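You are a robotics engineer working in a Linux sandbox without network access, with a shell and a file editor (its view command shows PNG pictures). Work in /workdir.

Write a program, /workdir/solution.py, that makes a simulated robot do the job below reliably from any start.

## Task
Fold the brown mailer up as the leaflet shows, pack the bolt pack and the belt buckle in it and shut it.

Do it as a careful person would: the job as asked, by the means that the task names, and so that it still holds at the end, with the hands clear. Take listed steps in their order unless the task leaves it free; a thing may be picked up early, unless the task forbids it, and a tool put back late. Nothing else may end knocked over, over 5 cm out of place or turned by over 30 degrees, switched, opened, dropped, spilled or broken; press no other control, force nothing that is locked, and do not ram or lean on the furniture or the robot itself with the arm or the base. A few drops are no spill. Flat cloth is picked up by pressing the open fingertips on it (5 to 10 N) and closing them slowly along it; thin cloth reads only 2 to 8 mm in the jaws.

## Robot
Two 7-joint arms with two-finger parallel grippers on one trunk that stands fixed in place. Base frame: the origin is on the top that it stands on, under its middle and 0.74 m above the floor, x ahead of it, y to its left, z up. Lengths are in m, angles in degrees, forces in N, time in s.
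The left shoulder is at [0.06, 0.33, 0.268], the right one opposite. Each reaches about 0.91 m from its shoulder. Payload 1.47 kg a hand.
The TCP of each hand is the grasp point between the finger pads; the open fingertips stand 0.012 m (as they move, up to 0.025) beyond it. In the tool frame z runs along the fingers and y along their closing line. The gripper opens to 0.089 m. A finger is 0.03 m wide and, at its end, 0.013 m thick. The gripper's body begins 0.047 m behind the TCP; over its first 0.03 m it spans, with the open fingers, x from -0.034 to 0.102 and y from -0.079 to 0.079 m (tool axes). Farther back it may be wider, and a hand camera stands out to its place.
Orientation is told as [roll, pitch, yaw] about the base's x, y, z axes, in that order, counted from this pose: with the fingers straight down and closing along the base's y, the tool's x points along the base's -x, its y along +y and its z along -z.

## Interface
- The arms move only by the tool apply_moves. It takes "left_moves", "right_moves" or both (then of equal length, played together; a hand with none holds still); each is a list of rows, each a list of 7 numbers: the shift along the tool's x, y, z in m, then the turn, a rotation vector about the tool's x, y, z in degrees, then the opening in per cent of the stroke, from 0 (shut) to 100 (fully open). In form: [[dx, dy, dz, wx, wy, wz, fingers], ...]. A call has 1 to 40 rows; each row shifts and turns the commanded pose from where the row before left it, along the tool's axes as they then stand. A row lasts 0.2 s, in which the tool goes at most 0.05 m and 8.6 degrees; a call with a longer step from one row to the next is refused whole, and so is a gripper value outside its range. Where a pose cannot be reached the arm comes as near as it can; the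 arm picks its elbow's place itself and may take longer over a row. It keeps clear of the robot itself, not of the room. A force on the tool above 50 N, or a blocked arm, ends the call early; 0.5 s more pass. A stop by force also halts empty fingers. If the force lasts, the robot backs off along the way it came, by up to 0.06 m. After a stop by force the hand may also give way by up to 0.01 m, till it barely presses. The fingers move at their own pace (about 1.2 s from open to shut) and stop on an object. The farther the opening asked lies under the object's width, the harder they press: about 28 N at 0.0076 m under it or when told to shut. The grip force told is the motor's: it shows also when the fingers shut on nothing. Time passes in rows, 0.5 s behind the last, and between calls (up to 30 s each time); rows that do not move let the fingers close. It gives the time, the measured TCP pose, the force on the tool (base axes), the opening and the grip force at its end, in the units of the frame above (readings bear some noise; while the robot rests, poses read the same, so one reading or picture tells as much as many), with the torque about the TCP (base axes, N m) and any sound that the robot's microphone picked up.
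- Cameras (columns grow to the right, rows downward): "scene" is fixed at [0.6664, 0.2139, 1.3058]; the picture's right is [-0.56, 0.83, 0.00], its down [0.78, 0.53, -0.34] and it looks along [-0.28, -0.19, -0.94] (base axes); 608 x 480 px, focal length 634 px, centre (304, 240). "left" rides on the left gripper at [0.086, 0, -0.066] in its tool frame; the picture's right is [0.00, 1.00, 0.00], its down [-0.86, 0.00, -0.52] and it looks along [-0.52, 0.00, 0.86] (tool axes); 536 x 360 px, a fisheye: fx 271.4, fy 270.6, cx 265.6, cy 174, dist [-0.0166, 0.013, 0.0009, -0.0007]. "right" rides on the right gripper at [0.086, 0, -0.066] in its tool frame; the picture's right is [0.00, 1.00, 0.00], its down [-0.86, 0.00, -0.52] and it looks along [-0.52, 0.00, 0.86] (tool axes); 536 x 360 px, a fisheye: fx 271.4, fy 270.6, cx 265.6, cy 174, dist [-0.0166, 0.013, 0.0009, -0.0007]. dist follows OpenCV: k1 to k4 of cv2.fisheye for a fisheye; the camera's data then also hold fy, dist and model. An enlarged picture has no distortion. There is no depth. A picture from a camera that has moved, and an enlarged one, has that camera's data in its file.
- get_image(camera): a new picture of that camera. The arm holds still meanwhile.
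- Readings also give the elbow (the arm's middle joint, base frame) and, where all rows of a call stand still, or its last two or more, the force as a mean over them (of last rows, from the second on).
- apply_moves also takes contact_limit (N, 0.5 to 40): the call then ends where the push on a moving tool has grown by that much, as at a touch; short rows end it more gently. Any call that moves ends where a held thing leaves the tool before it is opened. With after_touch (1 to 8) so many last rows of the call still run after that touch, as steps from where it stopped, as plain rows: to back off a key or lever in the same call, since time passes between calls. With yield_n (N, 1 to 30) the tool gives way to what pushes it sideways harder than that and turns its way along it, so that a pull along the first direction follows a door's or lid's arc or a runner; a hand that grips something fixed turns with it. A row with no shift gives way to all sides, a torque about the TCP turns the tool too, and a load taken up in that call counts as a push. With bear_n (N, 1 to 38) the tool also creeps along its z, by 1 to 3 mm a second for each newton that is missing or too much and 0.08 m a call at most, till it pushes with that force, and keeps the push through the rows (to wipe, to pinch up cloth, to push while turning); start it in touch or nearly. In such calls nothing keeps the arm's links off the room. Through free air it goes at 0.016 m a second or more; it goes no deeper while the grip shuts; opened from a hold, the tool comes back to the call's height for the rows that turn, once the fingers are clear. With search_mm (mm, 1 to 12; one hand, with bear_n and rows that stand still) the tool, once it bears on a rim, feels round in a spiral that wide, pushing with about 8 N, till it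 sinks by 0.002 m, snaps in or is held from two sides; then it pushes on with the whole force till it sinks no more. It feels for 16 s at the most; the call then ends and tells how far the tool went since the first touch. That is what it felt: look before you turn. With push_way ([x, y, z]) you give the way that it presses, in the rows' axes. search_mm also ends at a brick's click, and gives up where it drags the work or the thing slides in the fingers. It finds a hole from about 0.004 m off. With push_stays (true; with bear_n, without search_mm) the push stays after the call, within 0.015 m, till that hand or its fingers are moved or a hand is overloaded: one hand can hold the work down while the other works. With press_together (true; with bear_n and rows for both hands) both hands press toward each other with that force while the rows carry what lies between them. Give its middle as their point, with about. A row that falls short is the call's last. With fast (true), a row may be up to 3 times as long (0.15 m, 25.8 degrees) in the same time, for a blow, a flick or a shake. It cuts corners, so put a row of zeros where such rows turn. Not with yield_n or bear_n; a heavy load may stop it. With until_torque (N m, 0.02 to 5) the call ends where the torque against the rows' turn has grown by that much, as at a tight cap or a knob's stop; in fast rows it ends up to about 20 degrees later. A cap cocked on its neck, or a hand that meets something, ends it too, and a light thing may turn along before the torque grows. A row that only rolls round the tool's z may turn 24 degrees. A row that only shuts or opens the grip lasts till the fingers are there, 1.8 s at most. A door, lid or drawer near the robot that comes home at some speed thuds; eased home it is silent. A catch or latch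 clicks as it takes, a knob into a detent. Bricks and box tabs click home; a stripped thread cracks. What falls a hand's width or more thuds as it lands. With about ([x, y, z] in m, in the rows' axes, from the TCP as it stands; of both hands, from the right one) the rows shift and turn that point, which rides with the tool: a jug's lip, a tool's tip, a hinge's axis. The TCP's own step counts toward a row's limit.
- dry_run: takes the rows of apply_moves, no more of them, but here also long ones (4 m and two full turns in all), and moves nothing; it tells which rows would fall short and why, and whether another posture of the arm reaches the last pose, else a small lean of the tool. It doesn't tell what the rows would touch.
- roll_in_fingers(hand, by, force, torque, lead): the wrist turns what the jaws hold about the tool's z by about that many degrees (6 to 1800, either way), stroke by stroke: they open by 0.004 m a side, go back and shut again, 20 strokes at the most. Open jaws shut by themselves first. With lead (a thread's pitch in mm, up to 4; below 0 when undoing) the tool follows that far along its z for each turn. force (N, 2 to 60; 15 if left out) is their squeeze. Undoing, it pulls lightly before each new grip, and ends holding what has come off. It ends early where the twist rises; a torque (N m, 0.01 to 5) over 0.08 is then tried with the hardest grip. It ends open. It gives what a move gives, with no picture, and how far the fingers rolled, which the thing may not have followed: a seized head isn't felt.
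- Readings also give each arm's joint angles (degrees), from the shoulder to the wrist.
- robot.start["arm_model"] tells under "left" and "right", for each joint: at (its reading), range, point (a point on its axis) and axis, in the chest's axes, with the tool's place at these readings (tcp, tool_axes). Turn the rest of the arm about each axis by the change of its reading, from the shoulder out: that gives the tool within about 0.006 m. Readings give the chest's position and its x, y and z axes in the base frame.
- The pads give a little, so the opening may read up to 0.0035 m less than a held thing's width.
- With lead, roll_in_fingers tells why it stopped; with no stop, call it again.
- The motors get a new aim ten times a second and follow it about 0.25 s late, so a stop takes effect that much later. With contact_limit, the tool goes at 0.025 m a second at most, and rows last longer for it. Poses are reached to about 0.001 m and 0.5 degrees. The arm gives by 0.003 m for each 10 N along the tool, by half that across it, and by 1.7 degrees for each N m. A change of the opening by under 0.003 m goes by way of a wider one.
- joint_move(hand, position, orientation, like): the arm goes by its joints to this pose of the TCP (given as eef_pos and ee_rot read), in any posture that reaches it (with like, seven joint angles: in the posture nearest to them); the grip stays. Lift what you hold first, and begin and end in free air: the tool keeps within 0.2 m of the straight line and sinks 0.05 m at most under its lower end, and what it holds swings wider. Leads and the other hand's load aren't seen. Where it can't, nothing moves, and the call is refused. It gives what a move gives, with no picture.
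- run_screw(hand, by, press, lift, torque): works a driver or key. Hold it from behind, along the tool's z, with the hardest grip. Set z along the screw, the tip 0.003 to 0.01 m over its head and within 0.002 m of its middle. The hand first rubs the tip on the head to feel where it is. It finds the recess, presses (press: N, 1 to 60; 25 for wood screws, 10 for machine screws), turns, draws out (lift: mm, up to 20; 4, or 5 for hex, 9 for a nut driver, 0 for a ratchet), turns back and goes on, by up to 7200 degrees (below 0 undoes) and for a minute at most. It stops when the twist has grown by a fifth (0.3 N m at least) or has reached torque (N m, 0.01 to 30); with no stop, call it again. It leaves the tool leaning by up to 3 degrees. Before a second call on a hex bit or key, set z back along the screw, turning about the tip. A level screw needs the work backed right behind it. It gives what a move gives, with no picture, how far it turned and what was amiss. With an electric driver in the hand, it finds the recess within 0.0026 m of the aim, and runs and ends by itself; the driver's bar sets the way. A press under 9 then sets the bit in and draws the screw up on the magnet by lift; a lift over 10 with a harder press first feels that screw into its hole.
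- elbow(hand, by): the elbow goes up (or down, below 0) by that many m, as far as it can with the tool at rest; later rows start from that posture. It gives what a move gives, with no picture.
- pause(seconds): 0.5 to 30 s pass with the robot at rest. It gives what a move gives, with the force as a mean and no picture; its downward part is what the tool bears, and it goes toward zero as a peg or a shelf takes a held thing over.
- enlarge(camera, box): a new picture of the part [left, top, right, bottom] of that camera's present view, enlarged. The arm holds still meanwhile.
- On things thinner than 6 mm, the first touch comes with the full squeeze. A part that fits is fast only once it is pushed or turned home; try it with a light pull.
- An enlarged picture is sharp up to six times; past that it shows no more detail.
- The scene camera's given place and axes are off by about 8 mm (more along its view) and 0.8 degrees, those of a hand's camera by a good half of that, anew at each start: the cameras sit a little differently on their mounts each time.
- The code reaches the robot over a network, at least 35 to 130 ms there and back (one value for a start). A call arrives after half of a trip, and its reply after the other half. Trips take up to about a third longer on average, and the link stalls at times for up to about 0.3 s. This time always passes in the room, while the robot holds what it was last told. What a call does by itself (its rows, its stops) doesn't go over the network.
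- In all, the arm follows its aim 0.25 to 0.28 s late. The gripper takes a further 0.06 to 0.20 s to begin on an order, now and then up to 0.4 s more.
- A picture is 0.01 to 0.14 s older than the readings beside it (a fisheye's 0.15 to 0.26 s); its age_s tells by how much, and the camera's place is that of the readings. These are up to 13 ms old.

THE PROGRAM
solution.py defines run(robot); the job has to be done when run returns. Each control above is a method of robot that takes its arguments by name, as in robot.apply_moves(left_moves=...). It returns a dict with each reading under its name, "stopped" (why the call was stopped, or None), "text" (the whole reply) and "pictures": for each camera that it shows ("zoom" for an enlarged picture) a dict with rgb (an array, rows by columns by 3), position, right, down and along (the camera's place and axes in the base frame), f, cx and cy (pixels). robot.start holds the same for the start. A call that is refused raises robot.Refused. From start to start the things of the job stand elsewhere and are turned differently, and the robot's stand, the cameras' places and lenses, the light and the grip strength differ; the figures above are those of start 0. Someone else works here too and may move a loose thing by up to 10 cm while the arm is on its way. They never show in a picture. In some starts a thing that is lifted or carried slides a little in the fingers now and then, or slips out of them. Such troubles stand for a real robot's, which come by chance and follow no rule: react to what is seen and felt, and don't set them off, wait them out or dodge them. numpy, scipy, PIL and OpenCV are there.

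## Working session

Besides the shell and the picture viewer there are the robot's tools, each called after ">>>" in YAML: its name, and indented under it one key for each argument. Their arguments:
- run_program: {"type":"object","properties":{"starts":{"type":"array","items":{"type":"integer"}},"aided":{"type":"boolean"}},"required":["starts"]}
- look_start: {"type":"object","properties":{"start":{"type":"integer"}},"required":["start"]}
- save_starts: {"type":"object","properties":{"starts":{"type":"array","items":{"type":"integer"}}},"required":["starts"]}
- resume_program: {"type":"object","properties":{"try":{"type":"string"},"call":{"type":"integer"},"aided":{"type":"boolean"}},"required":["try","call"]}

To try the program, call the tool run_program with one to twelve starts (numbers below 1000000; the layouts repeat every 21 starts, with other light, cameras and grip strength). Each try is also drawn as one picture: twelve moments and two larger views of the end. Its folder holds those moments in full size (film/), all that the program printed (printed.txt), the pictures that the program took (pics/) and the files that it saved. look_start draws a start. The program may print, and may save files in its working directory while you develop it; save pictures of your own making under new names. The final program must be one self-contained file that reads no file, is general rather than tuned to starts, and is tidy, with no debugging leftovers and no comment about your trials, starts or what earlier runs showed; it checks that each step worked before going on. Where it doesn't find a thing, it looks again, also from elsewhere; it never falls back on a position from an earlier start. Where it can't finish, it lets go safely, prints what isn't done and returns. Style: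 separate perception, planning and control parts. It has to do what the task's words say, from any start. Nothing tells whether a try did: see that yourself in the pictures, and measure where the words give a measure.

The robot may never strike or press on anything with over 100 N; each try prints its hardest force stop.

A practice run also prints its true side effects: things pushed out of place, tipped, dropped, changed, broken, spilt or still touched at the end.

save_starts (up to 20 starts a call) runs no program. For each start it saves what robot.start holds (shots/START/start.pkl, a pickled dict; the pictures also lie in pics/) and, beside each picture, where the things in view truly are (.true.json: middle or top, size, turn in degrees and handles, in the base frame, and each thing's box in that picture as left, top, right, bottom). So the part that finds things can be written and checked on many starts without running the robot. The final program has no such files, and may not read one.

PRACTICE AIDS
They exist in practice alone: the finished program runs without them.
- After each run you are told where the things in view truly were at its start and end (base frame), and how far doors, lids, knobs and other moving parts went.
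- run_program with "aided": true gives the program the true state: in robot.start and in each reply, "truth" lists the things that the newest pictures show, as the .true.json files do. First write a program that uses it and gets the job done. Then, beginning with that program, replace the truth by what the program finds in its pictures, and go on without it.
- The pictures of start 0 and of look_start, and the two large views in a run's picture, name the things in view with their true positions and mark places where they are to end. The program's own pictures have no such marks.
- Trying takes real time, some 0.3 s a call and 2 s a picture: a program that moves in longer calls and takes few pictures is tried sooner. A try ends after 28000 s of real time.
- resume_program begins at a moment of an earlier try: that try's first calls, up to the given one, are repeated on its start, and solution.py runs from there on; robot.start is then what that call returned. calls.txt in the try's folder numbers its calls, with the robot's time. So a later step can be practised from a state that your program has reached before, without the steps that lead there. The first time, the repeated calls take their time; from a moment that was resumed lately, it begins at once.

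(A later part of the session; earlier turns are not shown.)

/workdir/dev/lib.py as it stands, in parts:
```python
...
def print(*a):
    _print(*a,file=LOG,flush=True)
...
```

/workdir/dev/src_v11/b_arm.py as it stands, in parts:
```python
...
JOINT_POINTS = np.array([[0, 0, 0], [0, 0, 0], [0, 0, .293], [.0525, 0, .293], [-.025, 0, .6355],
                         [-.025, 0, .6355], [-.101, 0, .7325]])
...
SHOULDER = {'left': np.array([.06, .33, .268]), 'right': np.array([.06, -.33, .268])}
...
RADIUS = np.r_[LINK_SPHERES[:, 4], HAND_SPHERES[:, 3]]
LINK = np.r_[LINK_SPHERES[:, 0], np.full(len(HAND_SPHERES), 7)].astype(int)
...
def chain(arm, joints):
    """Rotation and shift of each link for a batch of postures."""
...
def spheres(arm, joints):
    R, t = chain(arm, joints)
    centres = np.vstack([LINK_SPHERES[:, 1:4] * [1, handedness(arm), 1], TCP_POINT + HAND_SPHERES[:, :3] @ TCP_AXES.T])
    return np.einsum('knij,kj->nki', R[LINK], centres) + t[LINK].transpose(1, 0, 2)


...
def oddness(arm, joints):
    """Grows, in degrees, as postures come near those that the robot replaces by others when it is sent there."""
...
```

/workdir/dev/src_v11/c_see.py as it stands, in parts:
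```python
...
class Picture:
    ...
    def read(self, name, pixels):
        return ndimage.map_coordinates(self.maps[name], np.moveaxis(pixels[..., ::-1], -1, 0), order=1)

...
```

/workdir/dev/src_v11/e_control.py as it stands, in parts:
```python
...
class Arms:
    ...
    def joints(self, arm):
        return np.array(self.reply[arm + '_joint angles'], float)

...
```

```bash
cd /workdir; d=$(ls -d runs/073_start125*); sed -n 1,40p $d/log.txt | cut -c1-230; grep "^J l" $d/joints.txt | head -16 | awk '{printf "%s %s |",$2,$3; for(i=4;i<=24;i++){printf " %d",$i; if(i==10||i==17) printf " |"}; print " |",$25,$26,$27}'; for s in 77 80 101; do for f in runs/*_start$s/joints.txt; do echo $f;  grep "^J l" $f | head -7 | awk '{printf "%s %s |",$2,$3; for(i=4;i<=24;i++){printf " %d",$i; if(i==10||i==17) printf " |"}; print " |",$25,$26,$27}'; done; done
```

```text
STEP 0 measuring the table t0 
  t2 r prepare pictures<measure_table [  77  -58  -45  151    8   59 -147]
  t8 r prepare pictures<calibrate [ 26 -40  17 138  11  81  38]
  t12 r prepare pictures<calibrate [  0 -43  46 129  29  85 134]
  t16 r prepare pictures<calibrate [ 12   0  55 106   0  75  67]
  t20 r prepare pictures<calibrate [ 33 -21  28 124  10  75 -42]
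   fit p05 mailer 0.84 [ 1.7 -1.9 -8.9 -1.4 12.   9.8]
 SEEN p05 [  0.2625   0.0644 102.9459] err [ 1.5  0.4 -0.1]  
STEP 1 looking round t21 room 0.370 0.542
  t26 r prepare park<survey [ -4 -16  -1 128   0  68  -5]
   ROUTE l 0.013 6 [-132.   43.   94.   96.  -43.   88.  145.] [ -4. -51.  36. 137.  27.  88.  20.]
   STOP stopped (left hand): the force on the tool passed its limit at 61 N (the readings are from after the stop); the commanded pose is now the measured one
   SWING Trouble('the left arm was stopped on its way: stopped (left hand): the force on the tool passed its limit at 61 N (the readings are from after the stop); the commanded pose is now the measured one')
   OFF t52 l way [-146.  -56.   23.  145.    7.   24.  111.] [-134.  -75.   -4.  130.    4.   71.   95.] [-146.  -56.   23.  145.    8.   24.  111.] moved 0.240 gap 0.046 #1 odd 0
  t52 l prepare pictures<calibrate the left arm was stopped on its way: stopped (left hand): the force on the tool passed its limit at 61 N (the readings are from after the stop); the commanded pose is now the measured one
 SEEN p05 [  0.2625   0.0644 102.9459] err [ 1.5  0.4 -0.1]  the left arm was stopped on its way: stopped (left hand): the force on the tool passed its limit at 61 N (the readings are from after the stop); the commanded pose is no
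TROUBLE Trouble('the left arm was stopped on its way: stopped (left hand): the force on the tool passed its limit at 61 N (the readings are from after the stop); the commanded pose is now the measured one')
DROPS 2
  t55 r withdraw<recover  F[0 0 0] w0.0887  
  t58 l withdraw<recover  F[ 0  1 -1] w0.0886  
STEP 1 looking round t58 room 0.370 0.542
  t59 r prepare park<survey [ -4 -16  -1 128   0  68  -5]
   STOP stopped (left hand): the force on the tool passed its limit at 50 N (the readings are from after the stop); the commanded pose is now the measured one
   SWING Trouble('the left arm was stopped on its way: stopped (left hand): the force on the tool passed its limit at 50 N (the readings are from after the stop); the commanded pose is now the measured one')
   OFF t70 l way [-123.  -62.    7.   95.  -71.   49.  138.] [-89. -64.  59. 107. -38.  79.  74.] [-93. -57.  14.  95. -97.  74. 139.] moved 0.577 gap 0.031 #8 odd 19
  t70 l prepare pictures<calibrate the left arm was stopped on its way: stopped (left hand): the force on the tool passed its limit at 50 N (the readings are from after the stop); the commanded pose is now the measured one
 SEEN p05 [  0.2625   0.0644 102.9459] err [ 1.5  0.4 -0.1]  the left arm was stopped on its way: stopped (left hand): the force on the tool passed its limit at 50 N (the readings are from after the stop); the commanded pose is no
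TROUBLE Trouble('the left arm was stopped on its way: stopped (left hand): the force on the tool passed its limit at 50 N (the readings are from after the stop); the commanded pose is now the measured one')
  t72 r withdraw<recover  F[1 0 0] w0.0887  
  t75 l withdraw<recover  F[0 0 0] w0.0887  
STEP 1 looking round t75 room 0.370 0.542
  t76 r prepare park<survey [ -4 -16  -1 128   0  68  -4]
  t81 l prepare pictures<calibrate [ 17 -43  24 138  16  82  32]
  t85 l prepare pictures<calibrate [  1 -43  45 129  29  85 134]
  t89 l prepare pictures<calibrate [ 13   0  54 106   1  74  66]
  t93 l prepare pictures<calibrate [ 34 -20  27 123  10  75 -42]
   fit p09 mailer 0.84 [ 6.  -2.9 -4.6  2.3 -4.2  3.4]
 SEEN p09 [  0.2629   0.0631 102.9709] err [ 1.9 -0.9 -0. ]  
  t99 l prepare park<find_item [ -3 -16  -1 128   0  68  -4]
  t102 r prepare pictures<find_item [  20  -32  -22  144    0   87 -104]
l 0 | -131 43 93 96 -43 87 145 | -132 9 43 102 -58 -27 112 | -130 9 42 102 -59 -27 113 | 0.002 0.017 45.9
l 0 | -130 9 42 102 -59 -27 113 | -146 -56 23 144 8 24 110 | -145 -55 23 145 7 23 111 | 0.006 0.036 48.0
l 0 | -145 -55 23 145 7 23 111 | -134 -75 -3 130 4 71 94 | -146 -56 23 145 7 23 110 | 0.240 0.046 52.5
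l 0 | -142 -68 20 143 7 38 111 | -156 -72 2 126 12 80 114 | -153 -73 1 127 10 79 116 | 0.013 0.047 64.3
l 0 | -153 -73 1 127 10 79 116 | -122 -62 6 95 -71 48 137 | -123 -62 6 95 -71 49 137 | 0.002 0.076 66.7
l 0 | -123 -62 6 95 -71 49 137 | -89 -63 58 107 -38 79 74 | -92 -57 14 94 -97 73 139 | 0.577 0.031 69.5
l 0 | -95 -62 23 99 -92 81 140 | -60 -46 43 114 -70 80 115 | -61 -47 44 114 -70 80 115 | 0.003 0.033 78.7
l 1 | -61 -47 44 114 -70 80 115 | 15 -43 24 138 16 82 31 | 16 -42 23 138 16 82 32 | 0.005 0.047 81.3
l 1 | 16 -42 23 138 16 82 32 | 0 -42 45 129 29 84 134 | 0 -43 45 129 29 84 134 | 0.002 0.057 85.4
l 1 | 0 -43 45 129 29 84 133 | 15 0 51 105 0 74 66 | 12 0 54 105 0 74 66 | 0.003 0.078 88.7
l 1 | 12 0 54 105 0 74 66 | 35 -20 26 123 9 75 -42 | 34 -20 27 123 9 75 -42 | 0.002 0.101 92.8
l 1 | 34 -20 27 123 9 74 -42 | -1 -16 -2 128 0 68 -3 | -3 -16 -1 128 0 67 -4 | 0.003 0.099 99.4
l 1 | -3 -16 -1 128 0 67 -4 | 19 -35 -28 145 -3 87 -100 | 18 -34 -27 144 -2 87 -100 | 0.004 0.073 109.7
l 1 | 18 -34 -27 145 -2 87 -100 | 8 -16 -11 128 -3 68 -1 | 6 -16 -9 127 -2 68 -2 | 0.004 0.072 115.1
l 0 | 5 -16 -9 127 -2 68 -2 | -15 21 55 116 -24 68 -24 | -16 22 56 115 -25 69 -23 | 0.004 0.086 188.5
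l 0 | -16 22 56 115 -25 69 -23 | -23 38 77 114 -32 69 -31 | -23 36 76 114 -30 68 -32 | 0.010 0.139 189.7
runs/062_start77/joints.txt
l 0 | -101 48 63 39 -44 107 114 | -110 29 37 72 -75 34 131 | -108 28 33 72 -73 32 131 | 0.006 -0.025 40.9
l 0 | -108 28 33 72 -73 32 131 | -81 -19 -27 120 -54 47 75 | -80 -19 -27 120 -54 47 75 | 0.001 0.023 43.6
l 0 | -80 -19 -27 120 -54 47 75 | -61 -55 -22 134 -55 84 93 | -63 -54 -21 134 -53 82 92 | 0.010 0.018 45.8
l 0 | -63 -54 -21 134 -53 82 92 | -63 -62 28 133 -56 118 81 | -63 -62 28 133 -56 118 81 | 0.001 0.018 47.5
l 0 | -63 -62 28 133 -56 118 81 | -51 -25 75 132 -80 118 126 | -63 -62 28 133 -56 118 81 | 0.395 0.030 47.5
l 0 | -63 -62 28 133 -56 118 81 | -53 -46 45 127 -42 136 81 | -50 -44 44 127 -42 138 84 | 0.019 0.030 49.5
l 0 | -50 -44 44 127 -42 138 84 | -50 33 106 131 -48 111 95 | -51 31 106 131 -47 109 94 | 0.011 0.066 51.7
runs/062_start80/joints.txt
l 0 | -130 44 94 96 -44 88 147 | -105 18 20 93 -49 -22 104 | -106 19 20 93 -50 -21 106 | 0.002 0.011 48.2
l 0 | -106 19 20 93 -50 -21 106 | -75 -35 -20 130 -70 64 108 | -76 -35 -19 130 -70 64 108 | 0.003 0.030 50.9
l 0 | -76 -35 -19 130 -70 64 108 | -71 -54 -13 135 -72 77 106 | -72 -54 -12 135 -72 77 105 | 0.003 0.023 52.1
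l 0 | -72 -54 -12 135 -72 77 105 | -61 -68 18 137 -67 101 119 | -61 -68 18 137 -68 100 118 | 0.002 0.023 53.5
l 0 | -61 -68 18 137 -68 100 118 | -60 -62 34 127 -68 95 108 | -58 -60 34 127 -69 97 108 | 0.011 0.024 54.8
l 0 | -58 -60 34 127 -69 97 108 | -42 -15 84 125 -62 98 109 | -42 -17 83 125 -61 97 109 | 0.010 0.032 57.4
l 0 | -42 -17 83 125 -61 97 109 | -35 32 129 121 -46 99 120 | -36 32 129 122 -46 99 120 | 0.002 0.069 60.0
runs/064_start101/joints.txt
l 0 | -130 44 94 96 -44 88 147 | -146 19 71 92 -57 20 128 | -144 17 67 93 -52 19 125 | 0.011 0.011 38.9
l 0 | -144 17 67 93 -52 19 125 | -151 3 52 102 -66 27 137 | -145 3 45 103 -66 26 137 | 0.010 0.032 40.0
l 0 | -145 3 45 103 -66 26 137 | -122 -41 12 132 -30 61 79 | -119 -41 10 132 -31 61 80 | 0.009 0.027 42.0
l 0 | -119 -41 10 132 -31 61 80 | -110 -57 5 140 -46 63 71 | -108 -56 4 140 -47 64 72 | 0.007 0.027 43.1
l 0 | -108 -56 4 140 -47 64 72 | -119 -80 1 131 -60 64 12 | -37 -70 10 129 -108 135 17 | 0.368 -0.033 45.3
l 0 | -37 -70 10 129 -108 135 17 | -21 -43 45 136 -37 114 18 | -22 -43 46 137 -37 114 18 | 0.003 -0.033 48.0
l 1 | -22 -43 46 137 -37 114 18 | 2 -47 32 137 23 85 24 | 2 -47 32 137 23 86 23 | 0.002 0.054 50.0
```

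View /workdir/runs/073_start125/film.png

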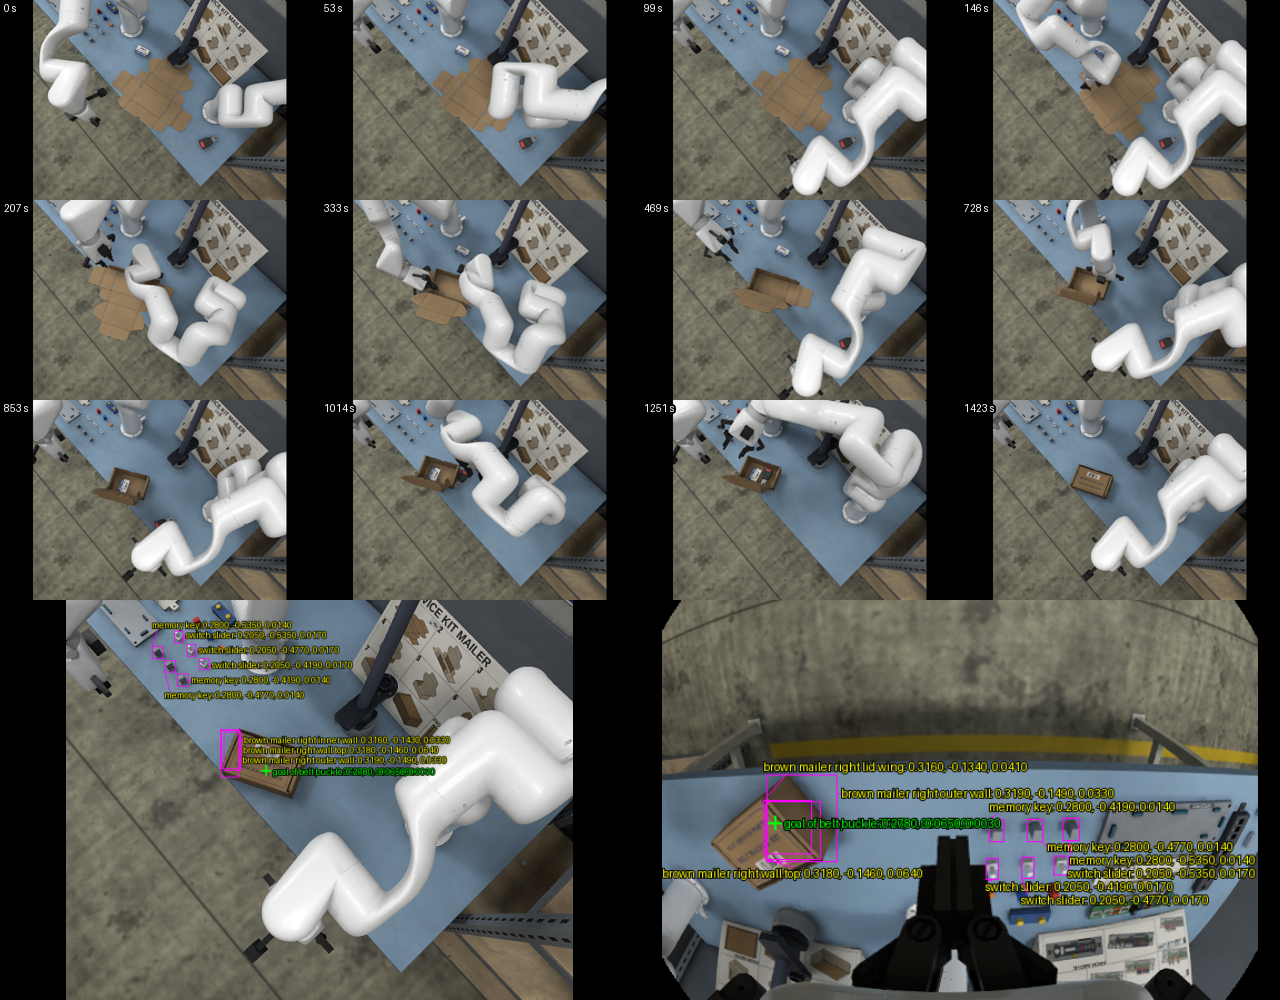

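```bash
cd /workdir; export OMP_NUM_THREADS=1 OPENBLAS_NUM_THREADS=1; cat > dev/t122.py <<'E'
import glob,pickle,re,os
exec(''.join(open(f).read() for f in sorted(glob.glob('/workdir/src/[a-f]_*.py'))))
np.set_printoptions(precision=3,suppress=True,linewidth=220)
rows=[]
for f in sorted(glob.glob('runs/*_start*/joints.txt')):
    for l in open(f):
        w=l.split()
        if len(w)<27: continue
        arm='left' if w[1]=='l' else 'right'; v=np.array(w[3:24],float)
        rows.append((f[5:17],arm,v[:7],v[7:14],v[14:],float(w[24])))
print(len(rows))
seen=set(); out=[]
for f,arm,q0,q,q1,e in rows:
    k=(arm,)+tuple((q/6).round())+(e>.04,)
    if k in seen: continue
    seen.add(k)
    c=spheres(arm,q)[0]; m=LINK>=2
    trunk=(np.hypot(c[m,0],c[m,1])-RADIUS[m]).min()
    R,t=chain(arm,q); el=R[3][0]@JOINT_POINTS[3]+t[3][0]; wr=R[5][0]@JOINT_POINTS[5]+t[5][0]
    out.append((f,arm,q,q1,e,trunk,oddness(arm,q)[0],el,wr,np.abs(q1-q0).max()))
print(len(out))
print('replaced')
for o in out:
    if o[4]>.06 and o[6]<25: print(o[0],o[1][0],o[2].round().astype(int),o[3].round().astype(int),'e%.2f trunk %.3f odd %.0f'%o[4:7],o[7].round(2),o[8].round(2),'mv%.0f'%o[9])
print('kept, near the trunk')
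for o in sorted(out,key=lambda o:o[5]):
    if o[4]<.04 and np.hypot(*o[7][:2])<.2: print(o[0],o[1][0],o[2].round().astype(int),'e%.2f trunk %.3f odd %.0f'%o[4:7],o[7].round(2),o[8].round(2))
E
python3 dev/t122.py | head -90
```

```text
11835
5270
replaced
062_start63/ r [-28  72  39 102  61 106 -13] [-72  87 121 144 -49  76  36] e0.50 trunk 0.231 odd 1 [ 0.33 -0.44  0.32] [ 0.51 -0.29  0.06] mv0
062_start66/ l [-22 -24  58 101  18  52 -19] [-46 -24  46 126  18  73  -9] e0.48 trunk 0.138 odd 0 [-0.01  0.25  0.55] [0.26 0.04 0.63] mv0
062_start66/ l [-70 -32  54 125  26  76 -27] [-46 -24  46 126  18  73  -9] e0.08 trunk 0.145 odd 0 [0.06 0.2  0.53] [0.38 0.33 0.52] mv0
062_start66/ l [-24 -20  56  97  17  62  -6] [-46 -24  46 126  18  73  -9] e0.43 trunk 0.167 odd 0 [0.01 0.26 0.55] [0.29 0.06 0.65] mv0
062_start66/ l [-56 -30  57 118  36  82 -28] [-46 -24  46 126  18  73  -9] e0.12 trunk 0.145 odd 0 [0.03 0.21 0.54] [0.38 0.22 0.54] mv0
062_start66/ l [-66 -29  52 126  23  75 -25] [-46 -24  46 126  18  73  -9] e0.08 trunk 0.154 odd 0 [0.05 0.21 0.54] [0.38 0.33 0.52] mv0
062_start66/ r [ 64 -61 -62 126  28  75 -92] [  54  -45  -62  124   41   85 -103] e0.09 trunk 0.248 odd 13 [-0.01 -0.57  0.43] [ 0.33 -0.52  0.5 ] mv53
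062_start69/ r [ 21  31  63 112 -33  57 -72] [-50  24 117 108 -15  82 -76] e0.30 trunk 0.157 odd 0 [ 0.2  -0.22  0.51] [0.19 0.1  0.38] mv0
062_start69/ r [ 20  32  64 112 -34  58 -72] [-50  24 117 108 -15  82 -76] e0.30 trunk 0.158 odd 0 [ 0.21 -0.23  0.51] [0.19 0.1  0.38] mv0
062_start69/ r [ 19  34  67 112 -36  59 -70] [-50  24 117 108 -15  82 -76] e0.30 trunk 0.160 odd 0 [ 0.21 -0.23  0.5 ] [0.19 0.1  0.38] mv0
062_start69/ r [ 22  30  62 112 -32  57 -73] [-50  24 117 108 -15  82 -76] e0.30 trunk 0.157 odd 0 [ 0.2  -0.22  0.51] [0.19 0.1  0.38] mv0
062_start69/ r [-78 -17 154 114  10  51  78] [-63  -1 130 117   6  57  56] e0.14 trunk 0.066 odd 0 [ 0.06 -0.2   0.53] [0.15 0.1  0.38] mv0
062_start69/ r [ 25  27  58 113 -28  56 105] [ 12  29  64 110 -22  60 102] e0.09 trunk 0.154 odd 0 [ 0.19 -0.22  0.52] [0.18 0.1  0.38] mv0
062_start69/ r [ 24  28  59 113 -29  56 105] [ 12  29  64 110 -22  60 102] e0.09 trunk 0.155 odd 0 [ 0.19 -0.22  0.51] [0.19 0.1  0.38] mv0
062_start69/ r [ 26  27  57 113 -28  55 104] [ 12  29  64 110 -22  60 102] e0.09 trunk 0.154 odd 0 [ 0.18 -0.22  0.52] [0.18 0.1  0.38] mv0
062_start77/ l [-52 -25  76 133 -81 118 127] [-64 -62  28 134 -57 119  82] e0.40 trunk 0.149 odd 0 [0.03 0.21 0.54] [0.35 0.14 0.41] mv0
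062_start77/ l [  56   40  -63  139  -59  -46 -116] [  0 -56  -9 156  -8  79   8] e0.41 trunk 0.186 odd 0 [0.21 0.19 0.48] [0.4  0.36 0.24] mv0
062_start80/ l [ -30   75  138  137  -90   94 -121] [ -43   64  138  138  -82   80 -121] e0.08 trunk 0.133 odd 16 [0.31 0.44 0.38] [0.19 0.14 0.54] mv27
062_start80/ r [ 115  -54  -70  122  -28   70 -141] [ 122  -21  -71   93  -24   62 -100] e0.26 trunk 0.317 odd 10 [ 0.2  -0.51  0.46] [ 0.41 -0.24  0.48] mv0
062_start81/ r [ 16  -1  51 106   0  74  67] [  9 -38  41 130  24  82 139] e0.26 trunk 0.144 odd 0 [ 0.08 -0.28  0.56] [0.22 0.04 0.54] mv0
062_start81/ r [ 15  -1  52 106   0  74  67] [  9 -38  41 130  24  82 139] e0.26 trunk 0.144 odd 0 [ 0.08 -0.28  0.56] [0.22 0.04 0.54] mv0
062_start81/ r [ 24   0  43 106   0  74  67] [  9 -38  41 130  24  82 139] e0.26 trunk 0.145 odd 0 [ 0.08 -0.28  0.56] [0.22 0.04 0.54] mv0
062_start81/ r [  9  -1  58 106   1  74  67] [  9 -38  41 130  24  82 139] e0.26 trunk 0.144 odd 0 [ 0.08 -0.28  0.56] [0.22 0.04 0.54] mv0
062_start83/ l [-138  -68  -35  131   73  134   89] [-167  -51  -31  129   82  161   81] e0.15 trunk 0.099 odd 10 [0.23 0.14 0.42] [-0.07  0.17  0.59] mv104
064_start101 l [-120  -80    2  131  -61   64   12] [ -38  -70   10  130 -109  136   17] e0.37 trunk 0.082 odd 5 [0.2  0.09 0.37] [0.1  0.28 0.65] mv71
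064_start104 l [-58 -40 -38 116  23  84  96] [-50 -12 -26  92  -5  99 104] e0.25 trunk 0.172 odd 0 [-0.05  0.22  0.52] [-0.09  0.55  0.63] mv1
064_start104 l [-60 -37 -35 115  27  79 128] [-50 -12 -26  92  -5  99 104] e0.24 trunk 0.176 odd 0 [-0.04  0.22  0.53] [-0.08  0.55  0.64] mv0
064_start96/ l [-126  -68  -13  126   -7   88  101] [-84 -49 -20 104 152 -91 -52] e0.22 trunk 0.082 odd 0 [0.2  0.12 0.42] [-0.01  0.27  0.66] mv167
064_start99/ r [ 88 -59   3 122 -33  57  75] [123 -29   0  88 122 -81 -88] e0.21 trunk 0.073 odd 0 [ 0.05 -0.55  0.46] [ 0.04 -0.28  0.69] mv141
064_start99/ r [ 91 -56 -19 132  28  20 -21] [123 -29   0  88 122 -81 -88] e0.32 trunk 0.153 odd 0 [ 0.08 -0.54  0.47] [ 0.18 -0.24  0.62] mv0
064_start99/ r [ 84 -63  -2 127  31 -19  25] [ -44  -41    4  106  -43  -87 -172] e0.38 trunk 0.211 odd 0 [ 0.04 -0.57  0.45] [ 0.08 -0.29  0.67] mv167
070_start106 r [ 84 -60  -9 139   8  54 -39] [ 59 -59   2 137  31  61 -58] e0.11 trunk 0.072 odd 0 [ 0.04 -0.56  0.46] [ 0.12 -0.25  0.6 ] mv41
070_start112 l [  -9   68  146  120 -100  118  -94] [-28  56 145 120 -86  99 -93] e0.10 trunk 0.080 odd 12 [0.32 0.34 0.42] [0.14 0.12 0.64] mv47
070_start112 r [ -58   36   27  116   87  108 -104] [   1   -8  -12  154   73   69 -116] e0.29 trunk 0.268 odd 0 [ 0.19 -0.5   0.48] [ 0.43 -0.58  0.23] mv0
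070_start113 l [ -7  62 107 158  94 -75  97] [-12  49 104 153  78 -60  88] e0.11 trunk 0.056 odd 17 [0.31 0.31 0.42] [0.06 0.09 0.33] mv0
070_start113 l [ 36 -42  49 173  50  25 158] [ -3  20  80 138  52 -37 110] e0.30 trunk 0.102 odd 8 [-0.1   0.4   0.51] [0.07 0.16 0.32] mv0
070_start113 l [ 40 -40  44 174  44  22 162] [ -3  20  80 138  52 -37 110] e0.29 trunk 0.103 odd 12 [-0.09  0.4   0.52] [0.07 0.17 0.31] mv0
070_start113 l [ 36 -42  50 172  51  25 157] [  5  -7  70 156  43 -26 116] e0.22 trunk 0.100 odd 7 [-0.1   0.4   0.51] [0.07 0.16 0.32] mv0
070_start113 l [ 37 -41  48 173  48  24 159] [  5  -7  70 156  43 -26 116] e0.22 trunk 0.101 odd 9 [-0.1   0.4   0.51] [0.07 0.16 0.31] mv0
070_start113 l [ 39 -40  46 173  45  23 162] [  5  -7  70 156  43 -26 116] e0.22 trunk 0.100 odd 12 [-0.09  0.4   0.52] [0.07 0.16 0.31] mv0
070_start113 l [ 35 -42  51 172  52  25 157] [ 13 -15  40 119  70 -21 132] e0.57 trunk 0.099 odd 7 [-0.1   0.4   0.51] [0.07 0.16 0.32] mv0
070_start113 l [ 39 -40  46 173  45  23 161] [ 13 -15  40 119  70 -21 132] e0.57 trunk 0.099 odd 11 [-0.09  0.4   0.52] [0.07 0.16 0.31] mv0
070_start113 l [ -8  61 107 158  94 -74  96] [-25  22 100 126  62 -43  45] e0.43 trunk 0.058 odd 16 [0.31 0.31 0.42] [0.06 0.09 0.34] mv0
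070_start115 r [  7  -1  60 106   1  74  67] [  0 -43  46 129  29  85 134] e0.26 trunk 0.144 odd 0 [ 0.08 -0.28  0.56] [0.22 0.04 0.54] mv0
070_start116 r [-77 -30  72 118  46 102 150] [-57 -20  48 122  38  92 131] e0.09 trunk 0.147 odd 0 [ 0.08 -0.19  0.53] [ 0.42 -0.25  0.5 ] mv0
070_start116 r [-71 -22  70 118  41  97 154] [-57 -20  48 122  38  92 131] e0.09 trunk 0.174 odd 4 [ 0.08 -0.22  0.55] [ 0.42 -0.26  0.5 ] mv0
070_start116 r [-86 -45  72 116  54 114 141] [-57 -20  48 122  38  92 131] e0.16 trunk 0.111 odd 5 [ 0.1  -0.13  0.49] [ 0.43 -0.24  0.51] mv0
070_start116 r [  91   52 -110  115   58  119  138] [  66   15 -112  120   63  122  139] e0.34 trunk 0.106 odd 9 [ 0.11 -0.11  0.46] [ 0.43 -0.24  0.51] mv0
070_start116 r [-88 -48  71 116  56 116 140] [-85 -29  51 106  47 107 137] e0.23 trunk 0.107 odd 7 [ 0.1  -0.12  0.48] [ 0.43 -0.24  0.51] mv0
070_start116 r [-23  37  80 105 -17  98 -51] [-32  21  55  92 -24  96 -61] e0.34 trunk 0.225 odd 1 [ 0.25 -0.35  0.5 ] [ 0.42 -0.05  0.45] mv0
070_start116 r [-23  39  82 105 -18  98 -49] [-32  21  55  92 -24  96 -61] e0.34 trunk 0.225 odd 1 [ 0.25 -0.36  0.49] [ 0.42 -0.05  0.45] mv0
070_start116 r [-24  42  84 105 -20  99 -47] [-32  21  55  92 -24  96 -61] e0.34 trunk 0.226 odd 3 [ 0.26 -0.36  0.48] [ 0.42 -0.05  0.45] mv0
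070_start116 r [-24  43  84 105 -21 100 -46] [-32  21  55  92 -24  96 -61] e0.34 trunk 0.226 odd 4 [ 0.27 -0.37  0.48] [ 0.42 -0.05  0.45] mv0
070_start118 l [-57 -30  54 125  25  75 -14] [-75   8 107 139 109 -46  70] e0.23 trunk 0.146 odd 0 [0.03 0.21 0.54] [0.38 0.26 0.52] mv0
071_start106 r [   7   -3   -4  122   32   89 -136] [  13   -7  -18  111   28   82 -116] e0.17 trunk 0.208 odd 0 [ 0.1  -0.33  0.56] [ 0.43 -0.31  0.46] mv0
071_start106 r [  12   -3   -9  122   31   88 -135] [  13   -7  -18  111   28   82 -116] e0.17 trunk 0.208 odd 0 [ 0.1  -0.33  0.56] [ 0.43 -0.31  0.46] mv0
071_start106 r [   0   -3    3  122   32   89 -136] [  13   -7  -18  111   28   82 -116] e0.17 trunk 0.210 odd 0 [ 0.1  -0.33  0.56] [ 0.43 -0.31  0.46] mv0
071_start108 l [ -39  -32   70  129 -112   17  -85] [-62 -27  49 126  21  74 -23] e0.44 trunk 0.137 odd 1 [-0.02  0.2   0.52] [0.3  0.08 0.45] mv0
071_start109 r [  46  -42  -52  150   14   65 -102] [ 25 -19 -26 126  -9  71   3] e0.23 trunk 0.227 odd 0 [-0.03 -0.48  0.51] [ 0.3  -0.41  0.42] mv0
071_start109 r [  44  -41  -50  150   16   65 -103] [ 25 -19 -26 126  -9  71   3] e0.23 trunk 0.226 odd 0 [-0.03 -0.48  0.51] [ 0.3  -0.41  0.42] mv0
071_start109 r [  42  -39  -48  150   18   66 -105] [ 25 -19 -26 126  -9  71   3] e0.23 trunk 0.224 odd 0 [-0.03 -0.46  0.52] [ 0.3  -0.41  0.42] mv0
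071_start110 l [ -4 -44  57 163  72  48  88] [ -2 -39  51 126  38  44  45] e0.39 trunk 0.142 odd 0 [-0.12  0.27  0.5 ] [0.17 0.14 0.35] mv0
071_start118 r [-68  38  72 111  51 126 -99] [ -25   18   17  107   60  147 -115] e0.13 trunk 0.282 odd 0 [ 0.18 -0.49  0.49] [ 0.5  -0.41  0.39] mv153
072_start115 l [ 16   6  64  78 -39  22  44] [ -1 -10  66  72  -1  76 101] e0.22 trunk 0.102 odd 0 [0.1  0.27 0.56] [ 0.17 -0.05  0.69] mv0
073_start120 l [-10  58 110 158  97 -72  94] [-16  19  94 137  74 -18  48] e0.27 trunk 0.059 odd 11 [0.3  0.32 0.44] [0.06 0.09 0.34] mv0
073_start121 l [ -31   41  112  153 -138  126  -53] [  21  -21   50  149 -106   81  -30] e0.28 trunk 0.099 odd 1 [0.24 0.38 0.5 ] [0.14 0.08 0.35] mv76
073_start121 l [ 34 -48  26 116 129 -29  14] [-64  38 170 121  80 -77  34] e0.25 trunk 0.084 odd 0 [-0.11  0.41  0.5 ] [0.03 0.14 0.67] mv152
073_start123 l [ 42 -41  40 174  38  23 164] [ 44 -19  25 140 117  25  39] e0.33 trunk 0.105 odd 14 [-0.08  0.41  0.52] [0.08 0.17 0.32] mv0
073_start125 l [-134  -75   -4  130    4   71   94] [-146  -56   23  145    8   24  111] e0.24 trunk 0.142 odd 0 [0.25 0.13 0.39] [0.07 0.29 0.65] mv0
073_start125 l [-89 -64  59 107 -38  79  74] [-93 -57  14  95 -97  74 139] e0.58 trunk 0.077 odd 19 [0.1  0.08 0.42] [0.4  0.18 0.57] mv30
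073_start125 l [ -54   67  117  168  -81   65 -118] [ -53   53  128  160  -77   59 -122] e0.10 trunk 0.105 odd 12 [0.25 0.52 0.4 ] [0.17 0.18 0.34] mv0
073_start125 l [ -51   73  115  168  -84   71 -118] [ -53   53  128  160  -77   59 -122] e0.12 trunk 0.105 odd 15 [0.27 0.51 0.38] [0.17 0.18 0.34] mv0
073_start125 l [ -50   77  114  168  -85   75 -117] [ -53   53  128  160  -77   59 -122] e0.14 trunk 0.105 odd 18 [0.28 0.51 0.36] [0.17 0.18 0.34] mv0
073_start125 l [ -48   79  114  168  -86   77 -117] [ -53   53  128  160  -77   59 -122] e0.15 trunk 0.105 odd 20 [0.28 0.51 0.34] [0.17 0.18 0.34] mv0
073_start125 l [ -48   81  113  167  -87   79 -117] [ -53   53  128  160  -77   59 -122] e0.17 trunk 0.105 odd 21 [0.29 0.51 0.33] [0.17 0.18 0.34] mv0
073_start127 r [ 35 -20  27 123   9  75 -42] [ 26 -36  32 122  27  71 -59] e0.14 trunk 0.123 odd 0 [ 0.   -0.34  0.56] [ 0.18 -0.04  0.54] mv0
073_start127 r [ 45 -19  18 124   6  74 -39] [ 26 -36  32 122  27  71 -59] e0.14 trunk 0.127 odd 0 [ 0.02 -0.35  0.56] [ 0.18 -0.04  0.54] mv0
073_start127 r [ 48 -19  16 124   5  74 -38] [ 26 -36  32 122  27  71 -59] e0.14 trunk 0.127 odd 0 [ 0.02 -0.35  0.56] [ 0.18 -0.04  0.54] mv0
073_start127 r [ 50 -18  14 124   5  74 -38] [ 26 -36  32 122  27  71 -59] e0.14 trunk 0.128 odd 0 [ 0.02 -0.36  0.56] [ 0.18 -0.04  0.54] mv0
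073_start130 l [ 11 -41  32 108 -14  58  38] [ 23  23  42 114 -20  50 -73] e0.59 trunk 0.087 odd 0 [-0.1   0.33  0.52] [0.1  0.1  0.69] mv0
kept, near the trunk
062_start80/ l [-61 -68  19 137 -68 101 119] e0.00 trunk 0.049 odd 0 [-0.05  0.1   0.42] [0.17 0.3  0.6 ]
062_start77/ l [-64 -62  28 134 -57 119  82] e0.00 trunk 0.050 odd 2 [-0.02  0.11  0.45] [0.23 0.3  0.6 ]
070_start111 r [ 122   60 -124  161 -131  -71   55] e0.01 trunk 0.050 odd 8 [-0.03 -0.11  0.44] [ 0.26 -0.29  0.38]
062_start80/ l [-60 -62  35 128 -68  96 108] e0.01 trunk 0.052 odd 6 [-0.03  0.11  0.44] [0.25 0.24 0.6 ]
062_start64/ l [-68 -37 119  90  15  77 -74] e0.00 trunk 0.059 odd 0 [0.03 0.13 0.49] [ 0.24 -0.15  0.45]
071_start118 l [-73 -24 144 107  18  54  15] e0.01 trunk 0.059 odd 0 [0.04 0.17 0.52] [ 0.17 -0.13  0.38]Traceback (most recent call last):
  File "/workdir/dev/t122.py", line 27, in <module>
    if o[4]<.04 and np.hypot(*o[7][:2])<.2: print(o[0],o[1][0],o[2].round().astype(int),'e%.2f trunk %.3f odd %.0f'%o[4:7],o[7].round(2),o[8].round(2))
                                            ~~~~~^^^^^^^^^^^^^^^^^^^^^^^^^^^^^^^^^^^^^^^^^^^^^^^^^^^^^^^^^^^^^^^^^^^^^^^^^^^^^^^^^^^^^^^^^^^^^^^^^^^^^^
BrokenPipeError: [Errno 32] Broken pipe
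```

```bash
cd /workdir; export OMP_NUM_THREADS=1 OPENBLAS_NUM_THREADS=1; cat > dev/t123.py <<'E'
import glob,pickle,re,os
exec(''.join(open(f).read() for f in sorted(glob.glob('/workdir/src/[a-f]_*.py'))))
np.set_printoptions(precision=3,suppress=True,linewidth=220)
rows=[]
for f in sorted(glob.glob('runs/*_start*/joints.txt')):
    for l in open(f):
        w=l.split()
        if len(w)<27: continue
        arm='left' if w[1]=='l' else 'right'; v=np.array(w[3:24],float)
        if np.abs(v[14:]-v[:7]).max()<1.5: continue
        rows.append((f[5:17],arm,v[:7],v[7:14],v[14:],float(w[24])))
def feat(arm,q):
    R,t=chain(arm,q); w=R[5][0]@JOINT_POINTS[5]+t[5][0]-SHOULDER[arm]; w/=np.linalg.norm(w)
    r=np.hypot(*w[:2]); c=np.cross(w,R[3][0][:,1])[2]
    return r, np.degrees(np.arccos(np.clip(c/r,-1,1)))
seen=set(); out=[]
for f,arm,q0,q,q1,e in rows:
    k=(arm,)+tuple((q/6).round())+(e>.04,)
    if k in seen: continue
    seen.add(k); out.append((f,arm,q,q1,e,*feat(arm,q),*feat(arm,q1),oddness(arm,q)[0]))
pickle.dump(out,open('dev/swings.pkl','wb'))
A=np.array([o[4:] for o in out]); print(len(A))
for r0,r1 in ((0,.2),(.2,.35),(.35,.5),(.5,.7),(.7,1.01)):
    print('r',r0,r1,end=': ')
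    for p0,p1 in ((0,20),(20,40),(40,60),(60,80),(80,110),(110,181)):
        m=(A[:,1]>=r0)&(A[:,1]<r1)&(A[:,2]>=p0)&(A[:,2]<p1); print('%3d-%3d %3d/%4d'%(p0,p1,(A[m,0]>.05).sum(),m.sum()),end=' | ')
    print()
for o in sorted(out,key=lambda o:o[5]):
    if o[5]<.3: print(o[0],o[1][0],o[2].round().astype(int),'e%.2f r%.2f psi%.0f -> r%.2f psi%.0f odd %.0f'%o[4:], o[3].round().astype(int) if o[4]>.04 else '')
E
python3 dev/t123.py | head -70
```

```text
5179
r 0 0.2:   0- 20   0/   0 |  20- 40   2/   4 |  40- 60   0/   0 |  60- 80   0/   1 |  80-110   0/   1 | 110-181   1/   4 | 
r 0.2 0.35:   0- 20   0/   5 |  20- 40   1/   2 |  40- 60   0/   3 |  60- 80   0/   3 |  80-110   1/   2 | 110-181   0/   2 | 
r 0.35 0.5:   0- 20   0/  15 |  20- 40   0/  18 |  40- 60   1/  10 |  60- 80   0/   1 |  80-110   0/   2 | 110-181   0/   0 | 
r 0.5 0.7:   0- 20   0/ 252 |  20- 40   0/ 154 |  40- 60   1/  57 |  60- 80   0/   5 |  80-110   3/   5 | 110-181   1/   2 | 
r 0.7 1.01:   0- 20   3/2321 |  20- 40   2/1619 |  40- 60   0/ 488 |  60- 80   2/ 153 |  80-110   1/  50 | 110-181   0/   0 | 
062_start83/ l [-90 -47   4  93  54 135  12] e0.02 r0.05 psi64 -> r0.05 psi55 odd 0 
064_start104 l [-84 -56  -3 112  -8 112  40] e0.01 r0.07 psi32 -> r0.08 psi37 odd 0 
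073_start125 l [-156  -73    2  127   12   80  114] e0.01 r0.09 psi157 -> r0.09 psi159 odd 0 
064_start99/ r [ 84 -63  -2 127  31 -19  25] e0.38 r0.10 psi23 -> r0.25 psi10 odd 0 [ -44  -41    4  106  -43  -87 -172]
064_start99/ r [ 88 -59   3 122 -33  57  75] e0.21 r0.12 psi24 -> r0.29 psi0 odd 0 [123 -29   0  88 122 -81 -88]
064_start99/ r [ 89 -78   4 154 -32  78 102] e0.03 r0.15 psi29 -> r0.16 psi37 odd 0 
064_start101 l [-120  -80    2  131  -61   64   12] e0.37 r0.16 psi170 -> r0.17 psi89 odd 5 [ -38  -70   10  130 -109  136   17]
071_start117 l [-126  -62    6  102   60  147   56] e0.02 r0.17 psi150 -> r0.16 psi143 odd 5 
062_start79/ l [-122  -56    5   90    0  135   54] e0.01 r0.17 psi155 -> r0.17 psi154 odd 5 
064_start101 r [146 -37 -19  68 -49 -18 139] e0.01 r0.20 psi91 -> r0.19 psi89 odd 0 
064_start96/ l [-126  -68  -13  126   -7   88  101] e0.22 r0.21 psi89 -> r0.28 psi64 odd 0 [-84 -49 -20 104 152 -91 -52]
072_start117 l [-132  -54  -12  116    9   97   35] e0.01 r0.22 psi49 -> r0.23 psi52 odd 0 
064_start101 r [167 -72  14 132 -92  92 136] e0.03 r0.23 psi89 -> r0.23 psi96 odd 1 
073_start125 l [-123  -62    7   96  -72   49  138] e0.00 r0.24 psi154 -> r0.24 psi154 odd 10 
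064_start99/ r [  60  -40    9  100 -130   36   34] e0.01 r0.24 psi24 -> r0.24 psi26 odd 0 
072_start117 l [-141  -52  -19  103   21   82   15] e0.02 r0.27 psi76 -> r0.27 psi80 odd 0 
073_start129 r [  83  -78  -11  159  -54   70 -146] e0.01 r0.27 psi42 -> r0.27 psi41 odd 0 
064_start96/ l [-33 -43   6 113  73  20 -13] e0.01 r0.30 psi13 -> r0.30 psi12 odd 0 
070_start106 r [ 84 -60  -9 139   8  54 -39] e0.11 r0.30 psi28 -> r0.28 psi5 odd 0 [ 59 -59   2 137  31  61 -58]
```

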